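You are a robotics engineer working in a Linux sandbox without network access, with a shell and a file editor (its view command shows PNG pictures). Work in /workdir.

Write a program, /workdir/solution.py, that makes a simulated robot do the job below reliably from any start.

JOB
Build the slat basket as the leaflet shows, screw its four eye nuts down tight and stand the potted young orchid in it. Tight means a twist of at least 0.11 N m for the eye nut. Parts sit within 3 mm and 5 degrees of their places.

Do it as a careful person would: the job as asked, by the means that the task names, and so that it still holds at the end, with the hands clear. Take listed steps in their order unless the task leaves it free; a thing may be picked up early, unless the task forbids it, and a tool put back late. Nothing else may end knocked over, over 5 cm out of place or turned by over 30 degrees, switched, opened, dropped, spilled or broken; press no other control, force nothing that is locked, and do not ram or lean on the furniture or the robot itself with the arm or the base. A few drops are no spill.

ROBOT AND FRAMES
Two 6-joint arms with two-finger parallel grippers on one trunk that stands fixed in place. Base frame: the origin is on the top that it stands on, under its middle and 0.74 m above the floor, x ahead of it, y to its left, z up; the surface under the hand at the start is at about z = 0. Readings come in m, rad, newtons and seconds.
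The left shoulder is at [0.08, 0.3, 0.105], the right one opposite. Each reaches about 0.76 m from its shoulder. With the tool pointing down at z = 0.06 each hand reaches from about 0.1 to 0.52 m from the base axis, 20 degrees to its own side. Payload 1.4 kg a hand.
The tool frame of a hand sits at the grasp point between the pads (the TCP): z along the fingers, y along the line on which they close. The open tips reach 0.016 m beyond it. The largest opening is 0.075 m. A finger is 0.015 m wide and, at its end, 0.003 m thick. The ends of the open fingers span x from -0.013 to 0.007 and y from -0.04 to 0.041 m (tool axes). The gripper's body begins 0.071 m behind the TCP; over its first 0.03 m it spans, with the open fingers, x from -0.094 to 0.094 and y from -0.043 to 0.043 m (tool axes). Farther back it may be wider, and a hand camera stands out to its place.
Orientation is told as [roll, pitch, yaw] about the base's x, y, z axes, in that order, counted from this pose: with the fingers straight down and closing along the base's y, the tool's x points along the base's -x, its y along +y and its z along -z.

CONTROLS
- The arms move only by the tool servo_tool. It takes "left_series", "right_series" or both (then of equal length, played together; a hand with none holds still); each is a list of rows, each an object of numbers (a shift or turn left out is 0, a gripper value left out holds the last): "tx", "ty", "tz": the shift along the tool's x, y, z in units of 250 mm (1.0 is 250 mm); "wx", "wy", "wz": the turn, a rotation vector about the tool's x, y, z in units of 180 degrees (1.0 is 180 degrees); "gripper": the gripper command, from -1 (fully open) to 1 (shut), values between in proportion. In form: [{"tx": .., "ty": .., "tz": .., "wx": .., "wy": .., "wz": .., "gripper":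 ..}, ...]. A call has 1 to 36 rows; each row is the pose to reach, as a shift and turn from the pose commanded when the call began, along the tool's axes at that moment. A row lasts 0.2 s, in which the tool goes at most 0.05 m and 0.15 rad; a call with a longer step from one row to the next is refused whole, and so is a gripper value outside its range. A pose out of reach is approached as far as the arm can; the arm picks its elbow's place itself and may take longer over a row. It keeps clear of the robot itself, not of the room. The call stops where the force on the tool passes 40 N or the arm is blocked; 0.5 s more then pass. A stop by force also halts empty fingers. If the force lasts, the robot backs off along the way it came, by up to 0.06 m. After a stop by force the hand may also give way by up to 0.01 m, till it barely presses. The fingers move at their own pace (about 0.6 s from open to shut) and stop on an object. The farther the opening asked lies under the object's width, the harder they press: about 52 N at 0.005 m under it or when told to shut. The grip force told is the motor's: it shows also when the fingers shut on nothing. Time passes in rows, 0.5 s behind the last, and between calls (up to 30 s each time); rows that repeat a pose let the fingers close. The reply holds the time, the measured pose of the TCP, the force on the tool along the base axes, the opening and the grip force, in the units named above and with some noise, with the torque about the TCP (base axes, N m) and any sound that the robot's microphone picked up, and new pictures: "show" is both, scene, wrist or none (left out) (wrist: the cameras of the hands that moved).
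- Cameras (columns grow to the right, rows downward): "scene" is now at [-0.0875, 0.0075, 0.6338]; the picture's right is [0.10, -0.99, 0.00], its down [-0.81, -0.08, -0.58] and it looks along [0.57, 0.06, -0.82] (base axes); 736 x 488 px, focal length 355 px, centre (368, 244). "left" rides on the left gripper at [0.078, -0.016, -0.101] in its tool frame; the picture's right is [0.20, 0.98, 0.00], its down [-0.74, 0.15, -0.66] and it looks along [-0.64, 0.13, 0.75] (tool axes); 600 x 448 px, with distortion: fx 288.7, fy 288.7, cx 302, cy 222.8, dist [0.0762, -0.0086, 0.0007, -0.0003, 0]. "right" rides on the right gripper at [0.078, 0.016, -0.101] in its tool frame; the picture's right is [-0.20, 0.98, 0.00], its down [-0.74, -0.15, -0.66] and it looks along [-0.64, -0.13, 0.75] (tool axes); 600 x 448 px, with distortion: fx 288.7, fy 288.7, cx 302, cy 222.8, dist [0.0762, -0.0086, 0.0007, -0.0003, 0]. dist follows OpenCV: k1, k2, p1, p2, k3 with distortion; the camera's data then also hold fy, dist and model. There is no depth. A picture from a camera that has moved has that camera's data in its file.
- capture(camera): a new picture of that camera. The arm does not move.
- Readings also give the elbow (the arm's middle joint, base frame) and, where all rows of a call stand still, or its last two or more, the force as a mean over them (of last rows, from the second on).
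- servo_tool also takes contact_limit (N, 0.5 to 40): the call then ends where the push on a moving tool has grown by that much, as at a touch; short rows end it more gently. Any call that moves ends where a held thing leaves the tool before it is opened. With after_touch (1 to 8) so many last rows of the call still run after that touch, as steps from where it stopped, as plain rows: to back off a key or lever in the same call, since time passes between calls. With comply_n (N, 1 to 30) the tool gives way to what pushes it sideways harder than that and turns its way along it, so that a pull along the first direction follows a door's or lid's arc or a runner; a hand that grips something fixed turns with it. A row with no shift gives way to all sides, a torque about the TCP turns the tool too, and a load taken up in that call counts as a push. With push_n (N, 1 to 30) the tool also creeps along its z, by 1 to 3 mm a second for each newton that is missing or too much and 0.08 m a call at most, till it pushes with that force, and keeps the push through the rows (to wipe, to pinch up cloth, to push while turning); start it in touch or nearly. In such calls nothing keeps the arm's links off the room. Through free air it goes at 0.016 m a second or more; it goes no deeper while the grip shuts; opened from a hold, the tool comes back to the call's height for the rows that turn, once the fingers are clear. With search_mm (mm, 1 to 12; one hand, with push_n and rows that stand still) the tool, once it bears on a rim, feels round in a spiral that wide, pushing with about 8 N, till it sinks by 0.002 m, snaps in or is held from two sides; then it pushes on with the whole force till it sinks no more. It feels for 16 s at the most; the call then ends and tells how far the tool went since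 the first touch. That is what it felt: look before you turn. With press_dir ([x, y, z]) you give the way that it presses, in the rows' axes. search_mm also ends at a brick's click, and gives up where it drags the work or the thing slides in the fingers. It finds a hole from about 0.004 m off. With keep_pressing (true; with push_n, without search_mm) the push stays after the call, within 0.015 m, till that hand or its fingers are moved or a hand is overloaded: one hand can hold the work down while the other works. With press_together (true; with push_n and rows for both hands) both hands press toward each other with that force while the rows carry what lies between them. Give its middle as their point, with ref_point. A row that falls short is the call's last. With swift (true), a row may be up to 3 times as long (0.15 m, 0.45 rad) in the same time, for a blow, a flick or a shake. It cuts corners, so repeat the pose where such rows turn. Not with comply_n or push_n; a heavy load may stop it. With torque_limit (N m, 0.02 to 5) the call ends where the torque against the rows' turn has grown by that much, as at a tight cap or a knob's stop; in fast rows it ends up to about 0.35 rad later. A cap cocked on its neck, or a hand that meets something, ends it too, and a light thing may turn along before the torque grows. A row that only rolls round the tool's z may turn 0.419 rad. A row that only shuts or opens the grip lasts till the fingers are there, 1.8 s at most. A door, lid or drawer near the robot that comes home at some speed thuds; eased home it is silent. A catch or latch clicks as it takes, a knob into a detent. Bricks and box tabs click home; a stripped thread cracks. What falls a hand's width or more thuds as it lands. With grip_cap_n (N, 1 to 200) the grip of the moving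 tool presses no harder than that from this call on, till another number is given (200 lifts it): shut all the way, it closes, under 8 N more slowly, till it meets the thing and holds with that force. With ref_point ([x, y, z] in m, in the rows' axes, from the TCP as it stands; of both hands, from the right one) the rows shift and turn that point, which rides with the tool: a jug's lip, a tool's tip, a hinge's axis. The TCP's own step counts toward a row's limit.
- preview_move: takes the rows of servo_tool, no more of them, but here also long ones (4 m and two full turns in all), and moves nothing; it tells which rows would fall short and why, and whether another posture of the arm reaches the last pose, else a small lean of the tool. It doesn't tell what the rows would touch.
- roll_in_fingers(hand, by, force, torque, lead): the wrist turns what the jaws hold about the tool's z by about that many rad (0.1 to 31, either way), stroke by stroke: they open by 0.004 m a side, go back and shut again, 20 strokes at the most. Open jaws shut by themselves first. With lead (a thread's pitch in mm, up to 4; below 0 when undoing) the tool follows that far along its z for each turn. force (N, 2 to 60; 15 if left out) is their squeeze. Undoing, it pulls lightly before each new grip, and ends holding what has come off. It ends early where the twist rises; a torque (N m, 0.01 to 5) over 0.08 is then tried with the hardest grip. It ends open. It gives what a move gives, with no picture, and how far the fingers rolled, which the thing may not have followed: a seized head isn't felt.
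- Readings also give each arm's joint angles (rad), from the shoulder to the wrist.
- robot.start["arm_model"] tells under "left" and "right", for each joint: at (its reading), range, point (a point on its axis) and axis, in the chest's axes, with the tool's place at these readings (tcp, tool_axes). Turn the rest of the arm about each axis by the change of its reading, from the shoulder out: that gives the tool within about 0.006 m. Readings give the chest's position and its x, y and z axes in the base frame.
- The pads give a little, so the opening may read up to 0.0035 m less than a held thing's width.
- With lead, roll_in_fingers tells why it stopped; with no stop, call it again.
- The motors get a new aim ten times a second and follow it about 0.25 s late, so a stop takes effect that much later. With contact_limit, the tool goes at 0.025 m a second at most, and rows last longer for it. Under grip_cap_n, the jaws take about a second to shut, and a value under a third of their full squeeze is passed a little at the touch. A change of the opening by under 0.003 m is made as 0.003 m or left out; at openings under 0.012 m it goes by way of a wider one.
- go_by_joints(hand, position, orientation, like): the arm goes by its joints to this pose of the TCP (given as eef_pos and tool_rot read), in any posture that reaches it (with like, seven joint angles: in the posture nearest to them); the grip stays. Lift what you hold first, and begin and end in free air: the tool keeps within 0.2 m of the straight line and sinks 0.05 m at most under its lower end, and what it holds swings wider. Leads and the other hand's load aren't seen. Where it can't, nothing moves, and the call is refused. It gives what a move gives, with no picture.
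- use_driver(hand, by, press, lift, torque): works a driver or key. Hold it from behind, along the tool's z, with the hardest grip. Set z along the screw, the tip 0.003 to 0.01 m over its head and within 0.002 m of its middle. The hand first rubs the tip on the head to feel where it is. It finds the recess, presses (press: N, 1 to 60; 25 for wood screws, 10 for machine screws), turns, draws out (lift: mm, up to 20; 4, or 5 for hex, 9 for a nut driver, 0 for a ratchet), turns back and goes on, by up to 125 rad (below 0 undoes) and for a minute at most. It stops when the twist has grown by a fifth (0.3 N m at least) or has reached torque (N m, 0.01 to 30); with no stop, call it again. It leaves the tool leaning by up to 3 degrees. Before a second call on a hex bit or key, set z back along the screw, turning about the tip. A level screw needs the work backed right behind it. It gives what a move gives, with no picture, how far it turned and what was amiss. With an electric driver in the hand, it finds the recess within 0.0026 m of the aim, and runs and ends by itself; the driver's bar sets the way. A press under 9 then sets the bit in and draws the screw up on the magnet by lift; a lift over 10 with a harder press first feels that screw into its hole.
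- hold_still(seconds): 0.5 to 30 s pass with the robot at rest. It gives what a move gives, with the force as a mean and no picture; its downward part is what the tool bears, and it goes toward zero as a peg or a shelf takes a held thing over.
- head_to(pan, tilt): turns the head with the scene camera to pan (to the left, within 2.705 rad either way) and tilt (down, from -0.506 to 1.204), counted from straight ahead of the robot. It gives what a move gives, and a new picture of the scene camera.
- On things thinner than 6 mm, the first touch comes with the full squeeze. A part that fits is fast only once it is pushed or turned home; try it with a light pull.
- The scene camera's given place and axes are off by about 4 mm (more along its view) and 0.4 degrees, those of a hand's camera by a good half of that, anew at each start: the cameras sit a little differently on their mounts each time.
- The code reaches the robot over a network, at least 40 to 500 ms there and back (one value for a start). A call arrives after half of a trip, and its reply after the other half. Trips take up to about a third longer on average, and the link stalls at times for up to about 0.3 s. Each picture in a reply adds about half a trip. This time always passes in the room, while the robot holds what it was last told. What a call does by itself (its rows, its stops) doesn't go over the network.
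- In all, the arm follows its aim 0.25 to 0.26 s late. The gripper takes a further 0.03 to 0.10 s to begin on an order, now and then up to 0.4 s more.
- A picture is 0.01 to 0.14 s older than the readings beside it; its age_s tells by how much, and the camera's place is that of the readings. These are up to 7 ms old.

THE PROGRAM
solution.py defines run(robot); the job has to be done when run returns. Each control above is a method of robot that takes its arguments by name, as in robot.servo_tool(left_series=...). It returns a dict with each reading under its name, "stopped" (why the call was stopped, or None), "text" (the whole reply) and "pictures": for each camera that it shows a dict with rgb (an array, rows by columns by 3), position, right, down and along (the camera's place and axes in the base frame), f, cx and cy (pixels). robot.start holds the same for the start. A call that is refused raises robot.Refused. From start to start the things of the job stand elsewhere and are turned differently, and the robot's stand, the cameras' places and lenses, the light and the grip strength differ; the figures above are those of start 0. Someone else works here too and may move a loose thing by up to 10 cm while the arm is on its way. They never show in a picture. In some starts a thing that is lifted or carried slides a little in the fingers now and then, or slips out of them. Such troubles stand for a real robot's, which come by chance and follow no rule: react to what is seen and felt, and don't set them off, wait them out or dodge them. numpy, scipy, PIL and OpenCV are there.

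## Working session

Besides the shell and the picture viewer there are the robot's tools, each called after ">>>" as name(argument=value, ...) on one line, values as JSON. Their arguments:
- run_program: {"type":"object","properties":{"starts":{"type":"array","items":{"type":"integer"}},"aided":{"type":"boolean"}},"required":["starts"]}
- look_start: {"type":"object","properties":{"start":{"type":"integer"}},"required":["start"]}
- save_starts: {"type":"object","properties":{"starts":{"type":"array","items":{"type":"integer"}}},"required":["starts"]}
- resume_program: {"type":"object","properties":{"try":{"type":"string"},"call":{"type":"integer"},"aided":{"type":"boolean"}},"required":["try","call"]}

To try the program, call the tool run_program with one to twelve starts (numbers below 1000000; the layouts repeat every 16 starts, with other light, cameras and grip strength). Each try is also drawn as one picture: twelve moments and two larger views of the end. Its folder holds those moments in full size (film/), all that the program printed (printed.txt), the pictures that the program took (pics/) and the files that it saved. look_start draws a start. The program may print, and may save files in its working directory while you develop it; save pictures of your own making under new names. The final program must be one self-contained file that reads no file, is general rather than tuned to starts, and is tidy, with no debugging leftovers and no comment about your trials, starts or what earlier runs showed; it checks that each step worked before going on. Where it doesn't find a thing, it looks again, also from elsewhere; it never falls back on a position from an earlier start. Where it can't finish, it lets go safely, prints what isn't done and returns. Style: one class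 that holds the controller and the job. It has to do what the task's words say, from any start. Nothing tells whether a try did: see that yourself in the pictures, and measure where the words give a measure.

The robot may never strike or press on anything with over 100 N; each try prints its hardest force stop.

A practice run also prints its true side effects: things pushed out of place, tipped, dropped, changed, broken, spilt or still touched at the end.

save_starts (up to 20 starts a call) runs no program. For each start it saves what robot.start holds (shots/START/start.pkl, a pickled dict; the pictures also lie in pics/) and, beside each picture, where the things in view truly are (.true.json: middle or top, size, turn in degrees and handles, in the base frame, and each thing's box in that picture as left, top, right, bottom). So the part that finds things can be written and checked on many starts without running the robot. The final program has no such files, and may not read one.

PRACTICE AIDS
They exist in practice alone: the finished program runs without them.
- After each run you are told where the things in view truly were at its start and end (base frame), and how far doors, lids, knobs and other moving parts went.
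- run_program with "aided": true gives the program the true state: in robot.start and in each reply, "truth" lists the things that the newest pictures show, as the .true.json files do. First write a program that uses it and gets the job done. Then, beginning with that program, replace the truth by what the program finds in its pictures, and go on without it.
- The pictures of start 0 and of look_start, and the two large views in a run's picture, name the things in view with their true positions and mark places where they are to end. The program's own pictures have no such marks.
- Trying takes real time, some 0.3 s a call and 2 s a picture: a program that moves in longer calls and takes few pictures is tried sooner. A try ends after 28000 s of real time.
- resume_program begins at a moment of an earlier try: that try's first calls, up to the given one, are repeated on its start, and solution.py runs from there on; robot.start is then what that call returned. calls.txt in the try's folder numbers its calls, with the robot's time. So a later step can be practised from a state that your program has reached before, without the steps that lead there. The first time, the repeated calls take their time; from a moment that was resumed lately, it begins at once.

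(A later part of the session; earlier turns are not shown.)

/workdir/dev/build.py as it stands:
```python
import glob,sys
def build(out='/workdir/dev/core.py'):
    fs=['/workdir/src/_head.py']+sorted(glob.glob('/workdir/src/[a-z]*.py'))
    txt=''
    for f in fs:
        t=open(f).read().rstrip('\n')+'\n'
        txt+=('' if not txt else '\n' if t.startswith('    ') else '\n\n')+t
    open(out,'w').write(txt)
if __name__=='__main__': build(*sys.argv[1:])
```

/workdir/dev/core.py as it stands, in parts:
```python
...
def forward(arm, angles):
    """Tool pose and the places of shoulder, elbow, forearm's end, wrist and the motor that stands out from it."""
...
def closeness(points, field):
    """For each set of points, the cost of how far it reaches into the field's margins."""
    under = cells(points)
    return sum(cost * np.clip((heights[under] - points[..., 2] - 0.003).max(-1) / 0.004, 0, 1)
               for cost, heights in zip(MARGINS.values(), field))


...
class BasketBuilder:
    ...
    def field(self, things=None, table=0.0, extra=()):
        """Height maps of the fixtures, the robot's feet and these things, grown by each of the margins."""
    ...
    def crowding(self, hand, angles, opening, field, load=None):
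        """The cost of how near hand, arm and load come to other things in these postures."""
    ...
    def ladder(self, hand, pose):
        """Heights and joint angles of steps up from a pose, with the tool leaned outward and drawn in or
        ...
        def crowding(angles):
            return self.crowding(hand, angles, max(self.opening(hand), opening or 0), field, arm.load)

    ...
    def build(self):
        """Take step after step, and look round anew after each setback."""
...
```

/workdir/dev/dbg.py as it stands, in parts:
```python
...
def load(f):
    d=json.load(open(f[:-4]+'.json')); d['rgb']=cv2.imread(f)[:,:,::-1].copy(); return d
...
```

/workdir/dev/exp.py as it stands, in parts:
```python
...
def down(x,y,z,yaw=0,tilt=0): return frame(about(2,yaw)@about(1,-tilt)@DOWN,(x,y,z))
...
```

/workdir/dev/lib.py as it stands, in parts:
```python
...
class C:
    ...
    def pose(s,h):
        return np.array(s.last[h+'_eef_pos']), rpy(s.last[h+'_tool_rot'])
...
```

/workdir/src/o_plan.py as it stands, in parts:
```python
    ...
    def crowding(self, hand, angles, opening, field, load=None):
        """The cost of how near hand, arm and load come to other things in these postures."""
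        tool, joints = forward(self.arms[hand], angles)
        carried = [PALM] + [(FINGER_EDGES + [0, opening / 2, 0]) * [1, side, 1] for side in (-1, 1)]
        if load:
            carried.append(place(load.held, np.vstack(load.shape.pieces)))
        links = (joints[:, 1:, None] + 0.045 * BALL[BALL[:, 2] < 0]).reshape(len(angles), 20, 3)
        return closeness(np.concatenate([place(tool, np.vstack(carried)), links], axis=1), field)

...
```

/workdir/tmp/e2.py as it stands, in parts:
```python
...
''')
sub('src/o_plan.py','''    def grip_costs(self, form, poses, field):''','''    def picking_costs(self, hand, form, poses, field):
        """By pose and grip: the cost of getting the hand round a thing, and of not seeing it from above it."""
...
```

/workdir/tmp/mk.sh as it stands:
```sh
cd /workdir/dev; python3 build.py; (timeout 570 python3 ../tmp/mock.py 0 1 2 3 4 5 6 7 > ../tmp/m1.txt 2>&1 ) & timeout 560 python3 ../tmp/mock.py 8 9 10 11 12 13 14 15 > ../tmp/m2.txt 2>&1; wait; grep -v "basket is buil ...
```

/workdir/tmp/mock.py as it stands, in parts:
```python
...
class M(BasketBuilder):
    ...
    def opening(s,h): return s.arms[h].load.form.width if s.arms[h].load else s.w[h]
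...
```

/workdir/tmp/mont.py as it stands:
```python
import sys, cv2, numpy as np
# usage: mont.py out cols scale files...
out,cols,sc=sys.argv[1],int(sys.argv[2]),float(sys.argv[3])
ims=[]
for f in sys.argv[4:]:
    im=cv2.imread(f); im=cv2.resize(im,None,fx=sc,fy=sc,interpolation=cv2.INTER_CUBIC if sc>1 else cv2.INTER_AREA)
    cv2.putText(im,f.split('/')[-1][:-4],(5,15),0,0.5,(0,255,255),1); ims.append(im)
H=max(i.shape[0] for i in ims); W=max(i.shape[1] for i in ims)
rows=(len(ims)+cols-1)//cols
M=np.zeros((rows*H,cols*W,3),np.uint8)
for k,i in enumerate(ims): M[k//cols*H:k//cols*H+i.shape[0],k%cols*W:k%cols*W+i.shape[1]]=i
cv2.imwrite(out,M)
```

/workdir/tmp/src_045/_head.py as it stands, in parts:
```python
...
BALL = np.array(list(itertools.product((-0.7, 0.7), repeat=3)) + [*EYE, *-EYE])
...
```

```bash
cd /workdir/dev && cat > ../tmp/m4.py <<'E'
import sys; sys.path.insert(0,'/workdir/tmp')
from mock import *
np.set_printoptions(precision=3,suppress=True,linewidth=160)
class N(M):
    def travel(s,hand,goal,opening=None,look=False):
        try: return super().travel(hand,goal,opening,look)
        except Setback:
            arm=s.arms[hand]; field=s.field(table=0.001)
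            print(hand,'from',s.tool(hand)[:3,3],'goal',goal[:3,3],goal[:3,2],'load',arm.load and arm.load.form.kind, 'seats',s.basket.seats,s.basket.nuts, 'basket',s.basket.pose[:2,3])
            print([(p.form.kind,p.pose[:2,3]) for p in s.parts])
            h,r=s.ladder(hand,goal)
            print('heights',h)
            print('crowd',s.crowding(hand,r,max(s.opening(hand),opening or 0),field,arm.load))
            tool,j=forward(arm,r)
            for k in range(1,5):
                print(k,j[0,k],closeness(j[:,k,None]+0.045*BALL[BALL[:,2]<0],field).round(1), closeness(j[:,k,None]+0.045*BALL[8:],field).round(1))
            h0,r0=s.ladder(hand,s.tool(hand))
            for height in (0.1,0.2,0.3):
                up=r0[:np.searchsorted(h0,height)+1]; down=r[:np.searchsorted(h,height)+1]
                print(height,s.crowding(hand,np.linspace(up[-1],down[-1],40),0.03,field,arm.load).round(0))
            raise
s=N(4)
try: s.build()
except RuntimeError as e: print('FAIL',e)
E
python3 ../tmp/m4.py; sed -n 1,60p ../src/_head.py; grep -n "def closeness" -A14 ../src/*.py
```

```text
right from [ 0.163 -0.03   0.094] goal [ 0.11  -0.119  0.058] [-0.166  0.326 -0.931] load None seats [(0, 1), (0, -1), (1, 1), (1, -1), (2, 1), (2, -1), (3, 1)] [] basket [ 0.215 -0.03 ]
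[('orchid', array([ 0.326, -0.228])), ('pale slat', array([ 0.108, -0.114])), ('nut', array([0.25 , 0.449])), ('nut', array([0.235, 0.123])), ('nut', array([0.2  , 0.203])), ('nut', array([0.163, 0.143]))]
heights [0.058 0.078 0.098 0.118 0.138 0.158 0.178 0.198 0.218 0.238 0.258 0.278 0.298]
crowd [ 8. 68. 68.  8.  8.  1.  1.  1.  1.  1.  8. 68. 68.]
1 [ 0.028 -0.405  0.335] [ 8. 68. 68.  8.  8.  1.  1.  1.  1.  1.  8. 68. 68.] [68. 68. 68. 68. 68. 68. 68.  8.  8. 68. 68. 68. 68.]
2 [ 0.101 -0.166  0.299] [0. 0. 0. 0. 0. 0. 0. 0. 0. 0. 0. 0. 0.] [0. 0. 0. 0. 0. 0. 0. 0. 0. 0. 0. 0. 0.]
3 [ 0.107 -0.147  0.228] [0. 0. 0. 0. 0. 0. 0. 0. 0. 0. 0. 0. 0.] [0. 0. 0. 0. 0. 0. 0. 0. 0. 0. 0. 0. 0.]
4 [ 0.122 -0.096  0.243] [0. 0. 0. 0. 0. 0. 0. 0. 0. 0. 0. 0. 0.] [0. 0. 0. 0. 0. 0. 0. 0. 0. 0. 0. 0. 0.]
0.1 [1. 1. 1. 1. 1. 1. 1. 1. 1. 1. 1. 1. 1. 1. 1. 1. 1. 1. 1. 1. 1. 1. 1. 1. 1. 1. 1. 1. 1. 1. 1. 1. 1. 1. 0. 1. 1. 1. 1. 8.]
0.2 [0. 0. 0. 0. 0. 0. 0. 0. 0. 0. 0. 0. 0. 0. 0. 0. 0. 0. 0. 0. 0. 0. 0. 0. 0. 0. 0. 0. 0. 0. 0. 0. 0. 0. 0. 0. 0. 0. 1. 1.]
0.3 [ 0.  0.  0.  0.  0.  0.  0.  0.  0.  0.  0.  0.  0.  0.  0.  0.  0.  0.  0.  0.  0.  0.  0.  0.  0.  0.  0.  0.  0.  0.  1.  1.  1.  1.  1.  8.  8. 68. 68.
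 68.]
Setback: there is no free way to a pose.
FAIL second survey site(0.22,-0.03,90;7.3s) L:p0.4 v(0.18,0.52) L:f0.4 L:d0.4 L:d0.6 L:p0.4 L:p0.9 L:d1.7 L:d0.7 R:p0.6 R:p6.4
"""Build the slat basket, screw its eye nuts down and stand the orchid in it."""
import itertools
from types import SimpleNamespace

import cv2
import numpy as np
from numpy.linalg import inv, norm
from scipy.optimize import least_squares
from scipy.spatial.transform import Rotation

# The kit, in metres.
LENGTH, WIDTH, LAYER = 0.134, 0.016, 0.015
SPAN, ROD_TOP, FLOOR_TOP, STACK_TOP = 0.104, 0.097, 0.03, 0.09
RODS = np.array([(-1, -1), (-1, 1), (1, 1), (1, -1)]) * SPAN / 2
COLLAR, COLLAR_HEIGHT = 0.0173, 0.0083
EYE_HEIGHT, EYE_RADIUS, EYE_WIRE = 0.0226, 0.01055, 0.00245
POT_FOOT, POT_MOUTH, POT_RIM = 0.022, 0.025, 0.027
POT_WALL, POT_HEIGHT, ORCHID_HEIGHT = 0.062, 0.074, 0.12
NOTHING, PALE, DARK, BRASS, GREEN, ANY = range(6)

EYE = np.eye(3)
UP = EYE[2]
DOWN = np.diag([-1.0, 1.0, -1.0])  # the tool pointing down and closing along y
BALL = np.array(list(itertools.product((-0.7, 0.7), repeat=3)) + [*EYE, *-EYE])
SKIN = 0.0002  # shapes hide what lies this far inside their surface
EDGE_NOISE = 0.6  # pixels
SURE, LIKELY = 1.6, 1.3  # the least merit, out of 2, of a part that is found anew, and of what is expected

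# Maps of the table top, seen from above.
CELL = 0.004
GRID = np.stack(np.meshgrid(np.arange(-0.3, 0.9, CELL), np.arange(-0.9, 0.9, CELL), [0.0], indexing='ij'), -1)[:, :, 0]
MARGINS = {0.003: 60, 0.01: 7, 0.024: 1}  # the cost of coming this close to something

# The hands, in the tool's frame: what they hide from their camera, and what they may bump with.
HANDS = ('left', 'right')
WIDEST, TIP = 0.075, 0.0165
FINGER = np.array([(0.006, 0, TIP), (0.006, 0.003, TIP), (-0.003, 0, TIP), (-0.003, 0.003, TIP),
                   (0.007, 0.006, -0.012), (-0.03, 0, -0.014), (0.007, 0.025, -0.05), (0.007, 0.025, -0.075),
                   (0.007, 0, -0.075), (-0.07, 0, -0.055), (-0.07, 0.025, -0.06), (-0.07, 0, -0.075)])
RAIL = np.array(list(itertools.product((-0.08, 0.007), (-0.05, 0.05), (-0.062, -0.1))))
FINGER_EDGES = np.vstack([np.linspace((-0.008, 0.002, TIP), (-0.096, 0.012, -0.0527), 7),
                          np.linspace((0.008, 0.002, TIP), (0.008, 0.02, -0.0527), 4)])
PALM = np.array([*itertools.product((-0.096, -0.045, 0.01), (-0.05, 0, 0.05), (-0.066,)),
                 *itertools.product((0.07, 0.1015), (-0.03, 0, 0.03), (-0.1085,)),
                 (0.04, 0, -0.1), (0.115, 0, -0.135), (-0.096, 0, -0.11), (-0.096, 0, -0.18), (0.01, 0, -0.18)])
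PARKED = np.array([0, -0.5, 1.25, 0.9, 0, 0])

# How far an arm may be from its readings: joint zeros, sag, camera mount (standard deviations),
# and the play of its joints from one pose to the next.
ERROR_SIZES = np.r_[[0.02] * 3, [0.04] * 3, [0.03] * 4, [0.004] * 3, [0.0016] * 3]
PLAY = np.array([0.0025, 0.001, 0.001, 0.002, 0.002, 0.002])

BLOCKED = 45  # a cost from which on something is hit
DETOUR = 6  # the cost of setting a part down on the way to grip it anew
PATIENCE = 14  # so many steps in a row may bring the job no further
STIFFNESS = 4000  # N for each m that the aim lies beyond what the tool touches, at most
PUSH = 26  # N with which a hand bears on a nut
SEATED, TIGHT = 0.13, 0.2  # twists in N m as read: from which a nut is down, and up to which it is turned on


../src/b_vision.py:237:def closeness(points, field):
../src/b_vision.py-238-    """For each set of points, the cost of how far it reaches into the field's margins."""
../src/b_vision.py-239-    under = cells(points)
../src/b_vision.py-240-    return sum(cost * np.clip((heights[under] - points[..., 2] - 0.003).max(-1) / 0.004, 0, 1)
../src/b_vision.py-241-               for cost, heights in zip(MARGINS.values(), field))
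../src/b_vision.py-242-
../src/b_vision.py-243-
../src/b_vision.py-244-def screened(points, eyes, heights):
../src/b_vision.py-245-    """Whether the lines of sight between points and eyes pass under a height map."""
../src/b_vision.py-246-    along = (points + share * (eyes - points) for share in np.linspace(0.25, 1, 14) ** 2)
../src/b_vision.py-247-    return np.any([heights[cells(spots)] > spots[..., 2] for spots in along], axis=0)
../src/b_vision.py-248-
../src/b_vision.py-249-
../src/b_vision.py-250-def sightings(view, half, colour, level, within, count):
../src/b_vision.py-251-    """Feet, the likeliest first, at which a patch of this half size shows in the colour with the
```

```bash
cd /workdir && cat src/n_world.py
```

```text
    # ------------------------------------------------------------ finding things

    def things(self, but=None):
        """The basket and the loose parts, as far as they stand on the table."""
        loads = [but, *(arm.load for arm in self.arms.values())]
        return [thing for thing in (self.basket, *self.parts)
                if thing.pose is not None and all(thing is not load for load in loads)]

    def forget(self, thing):
        self.parts = [part for part in self.parts if part is not thing]

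    def dismiss(self, thing):
        """Forget a part, and be less ready to see one like it in that place."""
        self.forget(thing)
        self.dismissed.append(thing)

    def leniency(self):
        """By how much a merit may fall short, now that the job has not got on for some steps."""
        return 0.04 * min(self.idle, 6)

    def missing(self, kind):
        return max(self.unused[kind] - sum(part.form.kind == kind for part in self.parts), 0)

    def hide_robot(self, view):
        """Mark what the head's column and the arms hide from a camera."""
        cover(view, np.vstack([end + 0.04 * BALL for end in np.array([(0, 0, 0), (-0.1, 0, 0.35)])]), 2)
        for hand, arm in self.arms.items():
            cover(view, np.vstack([arm.foot + z * UP + 0.048 * BALL for z in (0, 0.095)]), 2)
            if not view.hand:
                tool, joints = forward(arm, self.angles(hand))
                for ends in zip(joints, joints[1:]):
                    cover(view, np.vstack([end + 0.045 * BALL for end in ends]), 2)
                cover(view, place(tool, np.vstack([PALM, FINGER_EDGES])), 2)

    def within_reach(self):
        nearest = np.min([norm(GRID - arm.base, axis=2) for arm in self.arms.values()], axis=0)
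        return (nearest < 0.68) & (GRID[..., 0] > -0.1)

    def find_basket(self, view):
        """Find the basket in this view, first at its last known place, and tell whether it is there."""
        basket = self.basket

        def guesses():
            if basket.pose is not None:
                yield [basket.pose]
            level = FLOOR_TOP + LAYER * len(basket.seats) / 4
            for foot in sightings(view, FLOOR.patch, ANY, level, self.within_reach(), 5):
                yield [foot @ flat(0, 0, quarter * np.pi / 2) for quarter in range(4 if basket.seats else 2)]

        def worth(fit):
            return merit(fit) - (0.04 * norm(offset(basket.pose, fit.pose)[:3]) if basket.seats else 0)

        for poses in guesses():
            fits = [locate(view, basket.shape, pose, spread(0.01, 0.08, 0.008, 0.001)) for pose in poses]
            best = max(filter(None, fits), key=worth, default=None)
            if best and merit(best) > LIKELY - self.leniency():
                basket.pose = grounded(best.pose)
                return True
        return False

    def find_parts(self, view):
        """Add the loose parts that this view shows to those already known."""
        def worth(part):
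            doubts = sum(other.form.kind == part.form.kind and apart(other.pose, part.pose) < 0.04 for other in self.dismissed)
            return part.merit - 0.2 * min(doubts, 2)

        if self.missing('orchid') and not self.unused['nut']:  # it may stand in the basket, but askew
            pot = identify(view, FORMS['orchid'][:1], raised(self.basket.pose, FLOOR_TOP), [(self.basket.shape, self.basket.pose)])
            self.parts += [pot] * bool(worth(pot) > SURE - self.leniency())
        hide(view, self.things())
        for kind, forms in FORMS.items():
            if self.missing(kind):
                form = forms[0]
                feet = sightings(view, form.patch, form.colour, form.level, self.within_reach(), self.missing(kind) + 4)
                for part in sorted((identify(view, forms, foot) for foot in feet), key=worth, reverse=True):
                    points = place(part.pose, np.vstack(part.shape.pieces))
                    shown = in_sight(view, 0.7 * points + 0.3 * points.mean(0)).mean() > 0.4
                    alone = all(apart(part.pose, thing.pose) > 0.015 for thing in self.things())
                    if shown and alone and self.missing(kind) and worth(part) > SURE - self.leniency():
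                        self.parts.append(part)
                        hide(view, [part])

    def scene_view(self, pan, tilt):
        picture = self.call('head_to', pan=pan, tilt=tilt)['pictures']['scene']
        view = make_view(picture, picture_pose(picture))
        self.hide_robot(view)
        return view

    def share_in_view(self, view, part):
        others = [(other.shape, other.pose) for other in self.things(but=part)]
        return in_sight(view, place(part.pose, np.vstack(part.shape.pieces)), others).mean()

    def may_be_there(self, view, part):
        """Whether a known part is hidden from this view, or seen in its place."""
        if self.share_in_view(view, part) < 0.7:
            return True
        found = identify(view, [part.form], grounded(part.pose @ inv(part.form.rest)))
        return found.merit > LIKELY and apart(found.pose, part.pose) < 0.02

    def survey(self):
        """Find the basket, the loose parts and whatever else stands on the table."""
        for hand in HANDS:
            self.park(hand)
        view = self.scene_view(0.0, 1.0)
        if not (self.find_basket(view) or any(self.find_basket(self.scene_view(*head)) for head in ((0.3, 0.85), (-0.3, 1.15)))):
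            raise Setback('the basket is not to be seen')
        self.parts = [part for part in self.parts if self.may_be_there(view, part)]
        self.find_parts(view)
        self.fixtures = fixtures(view)
        if any(map(self.missing, COUNTS)):
            self.search(view)
            hide(view, self.parts)
            self.fixtures = fixtures(view)

    def lookouts(self, hand, spots):
        """Tool poses in free air all round an arm, and for each which of these spots its camera sees from there."""
        arm, field = self.arms[hand], self.field()
        swing, reach, roll, height, tilt, lean = np.random.default_rng(self.idle).uniform(
            (-1.5, 0.14, -np.pi, 0.13, -0.4, -0.3), (1.5, 0.5, np.pi, 0.2, 0.5, 0.3), (1500, 6)).T
        poses = flat(*arm.base[:2], swing) @ flat(reach, 0, roll, height) @ frame(about(1, -tilt) @ about(0, lean) @ DOWN)
        poses = poses[self.rate(hand, poses, WIDEST, field) < 1][:200]
        cameras = poses @ arm.mount
        x, y, depth = np.moveaxis(place(inv(cameras), spots), -1, 0)
        framed = (abs(x) < 0.7 * depth) & (abs(y + 0.25 * depth) < 0.3 * depth) & (depth < 0.35)
        return poses, framed & ~screened(spots, cameras[:, None, :3, 3], field[0] * (field[0] > 0.06))

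    def search(self, scene):
        """Look for the missing parts with the hands' cameras, each time where most can be seen of what
        was hidden from the scene's view, or had a part's colour in it."""
        green, warm = from_above(scene, scene.colours[[GREEN, ANY]], 0.005, 0)
        bare = self.field([])
        vacant = (self.field()[0] == bare[0]) & (bare[2] < 0.1)
        central = np.where(GRID[..., 0] > 0.08, 1, 0.2) / (1 + (norm(GRID - (0.3, 0, 0), axis=2) / 0.42) ** 10)
        doubts = (vacant * central * (1 - green + 4 * warm))[::4, ::4]
        spots, doubts = GRID[::4, ::4][doubts > 0.03], doubts[doubts > 0.03]
        lookouts = {hand: self.lookouts(hand, spots) for hand in HANDS}
        for _ in range(6 + self.idle):
            gains = {hand: seen @ doubts * (0.6 if self.arms[hand].parked else 1) for hand, (_, seen) in lookouts.items()}
            hand = max(HANDS, key=lambda each: gains[each].max(initial=0))
            pose, seen = (column[gains[hand].argmax()] for column in lookouts[hand])
            doubts[seen] *= 0.2
            self.calibrate(hand)
            self.travel(hand, pose, WIDEST, look=True)
            view = self.look(hand)
            self.hide_robot(view)
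            self.find_parts(view)
            if not any(map(self.missing, COUNTS)):
                return

    def beside(self, pose, but):
        """Shapes and poses of the tall things near a pose."""
        return [(thing.shape, thing.pose) for thing in self.things(but)
                if thing.form.kind in ('floor', 'orchid') and apart(thing.pose, pose) < 0.2]

    def sight(self, view, thing, side, yaw, turns=(0,)):
        """The fit of a thing in a hand's view, within these errors of its known pose (or of that pose
        turned by one of these angles); or None. Away from the basket the arm is less sure of the table's height."""
        arm, others = self.arms[view.hand], self.beside(thing.pose, thing)
        if arm.load:
            others.append((arm.load.shape, view.tool @ arm.load.held))

        def best_fit(tilt, height):
            doubt = self.seen_doubt(view, thing.pose, arm.doubt) + spread(tilt, yaw, side, height)
            fits = [locate(view, thing.shape, thing.pose @ flat(0, 0, angle), doubt, others) for angle in turns]
            return max((fit for fit in fits if fit and merit(fit) > LIKELY), key=merit, default=None)

        fit = best_fit(0.003, 0.001)
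        if thing is self.basket or fit and fit.edges > 0.85:
            return fit
        other = best_fit(0.015, 0.006)
        return other if other and (not fit or merit(other) > merit(fit) + 0.04) else fit

    def sight_load(self, view):
        """Find out how the load sits in the fingers."""
        self.check_load(view.hand)
        load = self.arms[view.hand].load
        axes = np.kron(np.eye(2), view.tool[:3, :3])
        doubt = axes @ np.diag(np.square(load.play)) @ axes.T
        for start, widen in ((load.taken, 1), (load.held, 1 if load.form.kind == 'nut' else 16)):
            fit = locate(view, load.shape, view.tool @ start, widen * doubt, self.beside(view.tool, load))
            if fit:
                load.held = inv(view.tool) @ fit.pose
                return True
        return False

    def calibrate(self, hand):
        """Learn an arm's errors by looking at the basket from postures as unlike as can be. The arm's
        foot is then taken to stand so that it sees the basket where the other cameras do."""
        arm, basket = self.arms[hand], self.basket
        if arm.calibrated:
            return
        bearing = np.arctan2(*(basket.pose[:2, 3] - arm.base[:2])[::-1])
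        yaw, tilt, lean, back, height = np.array(list(itertools.product(
            bearing + np.arange(-3, 4) * 0.45, (0, 0.3, 0.6), (-0.35, 0, 0.35), (-0.02, 0.06, 0.14, 0.22), (0.145, 0.18)))).T
        poses = flat(*basket.pose[:2, 3], yaw) @ frame(about(1, -tilt) @ about(0, lean) @ DOWN, np.c_[-back, 0 * back, height])
        middles = place(inv(poses @ arm.mount), basket.pose[None, :3, 3] + FLOOR_TOP * UP)[:, 0]
        costs = self.rate(hand, poses, WIDEST, self.field()) + 8 * norm(middles, axis=1)
        costs[(abs(middles[:, :2]) > middles[:, 2:] * [0.5, 0.45]).any(1)] = np.inf
        angles, unlike = inverse(arm, poses)[0], np.full(len(poses), 1.5)
        first, wanted, seen = basket.pose, 3 if len(arm.sightings) > 3 else 5, 0
        for _ in range(wanted + 2):
            best = (costs - 2 * unlike).argmin()
            if seen == wanted or costs[best] > 12:
                break
            unlike, costs[best] = np.minimum(unlike, norm((angles - angles[best]) * [2, 2, 2, 2, 2, 1], axis=1)), np.inf
            self.travel(hand, poses[best], WIDEST, look=True)
            view = self.look(hand)
            turns = (0,) if seen or basket.seats else (0, np.pi / 2)  # from afar, the way its boards run hardly shows
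            fit = self.sight(view, basket, 0.003 if seen else 0.008, 0.02, turns)
            if fit and not seen:
                arm.stands.append([*first[:2, 3], yaw_of(fit.pose) + wrap(yaw_of(first) - yaw_of(fit.pose), np.pi / 2)])
            if fit:
                self.learn_errors(view, fit)
                seen += 1
        if seen < 3:
            raise Setback('the basket is not where it was seen')
        shift = first[:3, 3] - basket.pose[:3, 3]
        arm.base, arm.shift, arm.calibrated = arm.base + shift, arm.shift + shift, True
        arm.aim, basket.pose = frame(EYE, shift) @ arm.aim, frame(EYE, shift) @ basket.pose
```

```bash
cd /workdir/dev && python3 - <<'E'
import pickle,numpy as np,cv2
ims=[]
for n in range(16):
    b,P,F=pickle.load(open(f'/workdir/tmp/surv{n}.pkl','rb'))
    im=cv2.applyColorMap((np.clip(F/0.4,0,1)*255).astype(np.uint8),cv2.COLORMAP_JET)
    for x,y in ((0,0),(0.08,0.3),(0.08,-0.3)):
        cv2.circle(im,(int((y+0.9)/0.004),int((x+0.3)/0.004)),6,(255,255,255),1)
    im=im[::-1,::-1].copy()
    cv2.putText(im,str(n)+' max %.2f'%F.max(),(5,20),0,0.6,(255,255,255),1)
    ims.append(cv2.resize(im,None,fx=0.8,fy=0.8))
cv2.imwrite('/workdir/tmp/fx.png',np.vstack([np.hstack(ims[i:i+4]) for i in range(0,16,4)]))
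E
```

```text
(no output)
```

View /workdir/tmp/fx.png

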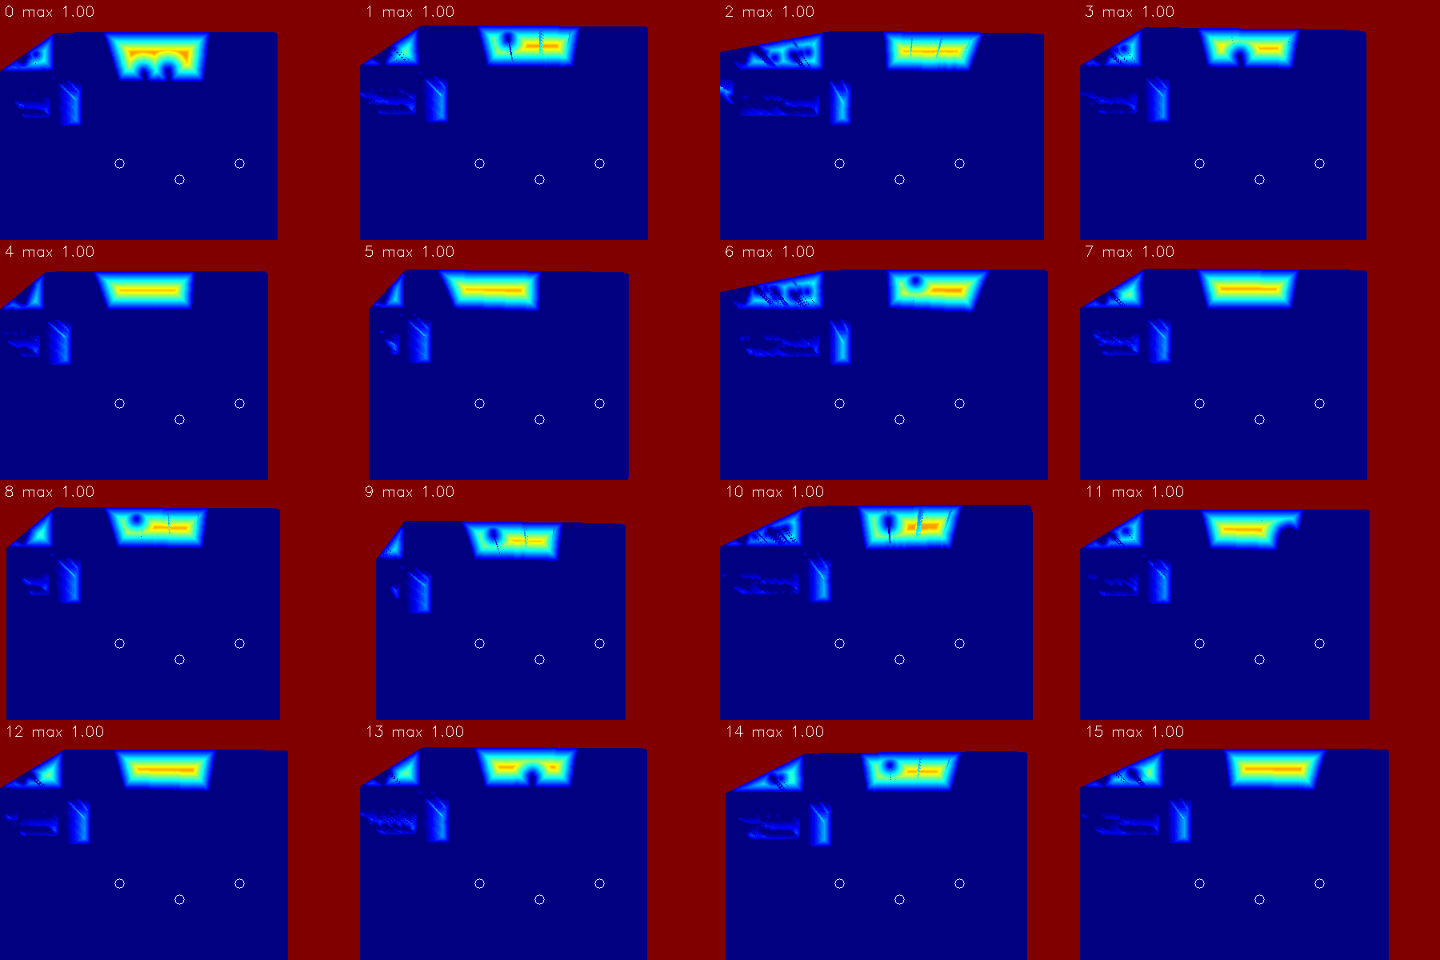

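```bash
cd /workdir && grep -n "^def fixtures" -A28 src/b_vision.py; d=$(ls -d runs/0[23]?_start20 | head -1); ls $d/pics/*_scene.png | head -3; ls $d/film | head -3; python3 tmp/mont.py tmp/a.png 2 1.0 $(ls $d/pics/*_scene.png | sed -n 2p) $d/film/$(ls $d/film | head -1)
```

```text
315:def fixtures(view):
316-    """Heights of what else stands on the table, and of the walls: whatever isn't seen to be green
317-    top, as high as it could be for all that the view shows."""
318-    green = from_above(view, [view.colours[GREEN]], 0, 0)[0] > 0.5
319-    _, labels, stats, _ = cv2.connectedComponentsWithStats(cv2.erode(green.astype(np.uint8), disc(0.008)))
320-    large = (labels > 0) & (stats[labels, cv2.CC_STAT_AREA] > 0.01 / CELL ** 2)
321-    if not large.any():
322-        raise Setback('the table top is not in view')
323-    room = np.zeros(green.shape, np.float32)
324-    stamp(room, np.vstack([GRID[large], GRID[large] - EYE[0]]) + UP)
325-    room = cv2.dilate(room, disc(0.008)) > 0
326-    taken = (from_above(view, [view.colours[GREEN]], 0, 1)[0] < 0.5) & room & (GRID[..., 0] > 0.1)
327-    taken = cv2.morphologyEx(taken.astype(np.uint8), cv2.MORPH_OPEN, disc(0.008)) > 0
328-    heights, standing = np.zeros(green.shape, np.float32), taken
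329-    for level in np.arange(0.01, 0.3, 0.01):
330-        heights[standing] = level
331-        standing = standing & (from_above(view, [view.colours[GREEN]], level, 0)[0] < 0.5)
332-    return np.where(room, np.minimum(heights, 0.03 + 2.5 * distances(taken)), np.float32(1))
runs/027_start20/pics/000_scene.png
runs/027_start20/pics/004_scene.png
00_0s.png
01_0s.png
02_6s.png
```

View /workdir/tmp/a.png

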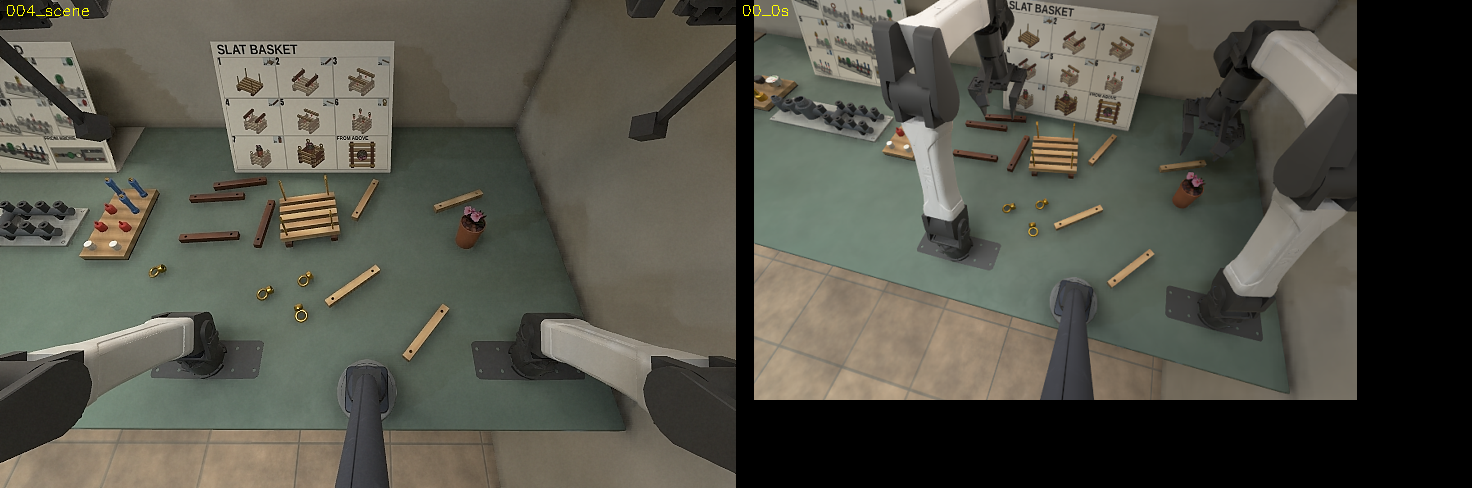

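```bash
cd /workdir && python3 - <<'E'
import re
p='src/o_plan.py'; s=open(p).read()
s=s.replace("links = (joints[:, 1:, None] + 0.045 * BALL[BALL[:, 2] < 0]).reshape(len(angles), 20, 3)","links = (joints[:, 1:, None] + 0.045 * BALL[BALL[:, 2] <= 0]).reshape(len(angles), 36, 3)")
open(p,'w').write(s)
E
timeout 575 bash tmp/mk.sh | tail -22
```

```text
0 cpu 34 sim 556 calls 281 pics 104 site(0.23,0.12,0;8.2s) R:p8.0*v L:n~14.0*v L:n~14.9*v
1 cpu 20 sim 505 calls 262 pics 98 site(0.20,0.09,105;4.9s) L:n~11.5v L:n~16.3*v
2 cpu 25 sim 577 calls 290 pics 107 site(0.22,-0.09,75;4.4s)
3 cpu 24 sim 534 calls 266 pics 101 site(0.22,-0.09,75;7.5s) L:n6.5v
4 cpu 25 sim 558 calls 283 pics 104 site(0.23,0.00,90;5.2s) L:n~14.9*v
5 cpu 22 sim 552 calls 282 pics 104 site(0.20,-0.09,60;5.5s) R:p9.0*v
6 cpu 26 sim 606 calls 297 pics 107 site(0.25,0.12,0;3.8s) R:p6.3v R:p7.4*v R:n~9.1v R:n~15.1*v
7 cpu 27 sim 619 calls 313 pics 113 site(0.28,0.12,135;5.4s) R:p6.2v R:p6.3*v
8 cpu 31 sim 560 calls 278 pics 104 site(0.22,-0.06,60;7.5s) L:n~9.4v
9 cpu 32 sim 641 calls 321 pics 116 site(0.23,-0.12,75;6.0s) L:d6.9v L:d7.0v
10 cpu 23 sim 547 calls 280 pics 104 site(0.22,-0.09,60;5.1s) L:n~14.3*v R:n~16.2*v
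11 cpu 27 sim 546 calls 283 pics 104 site(0.25,-0.03,105;5.9s) L:d9.2*v R:n~14.1*v
12 cpu 28 sim 599 calls 292 pics 107 site(0.22,0.06,120;4.9s)
13 cpu 22 sim 571 calls 293 pics 107 site(0.22,-0.03,90;5.1s) L:d7.0*v L:n~10.5v
14 cpu 28 sim 613 calls 299 pics 110 site(0.22,0.06,120;7.6s) R:n~14.6*v
15 cpu 26 sim 565 calls 271 pics 101 site(0.25,-0.03,15;6.4s) L:n~20.9*v
```

```bash
cd /workdir && python3 dev/build.py solution.py && cp solution.py tmp/solution_v1.py && rm -rf tmp/src_v1 && cp -r src tmp/src_v1 && grep -n "open(\|truth\|pickle\|import " solution.py; python3 -m pyflakes solution.py 2>&1 | head; awk 'length>135' solution.py | wc -l
```

```text
2:import itertools
3:from types import SimpleNamespace
5:import cv2
6:import numpy as np
7:from numpy.linalg import inv, norm
8:from scipy.optimize import least_squares
9:from scipy.spatial.transform import Rotation
python3.13: No module named pyflakes
0
```

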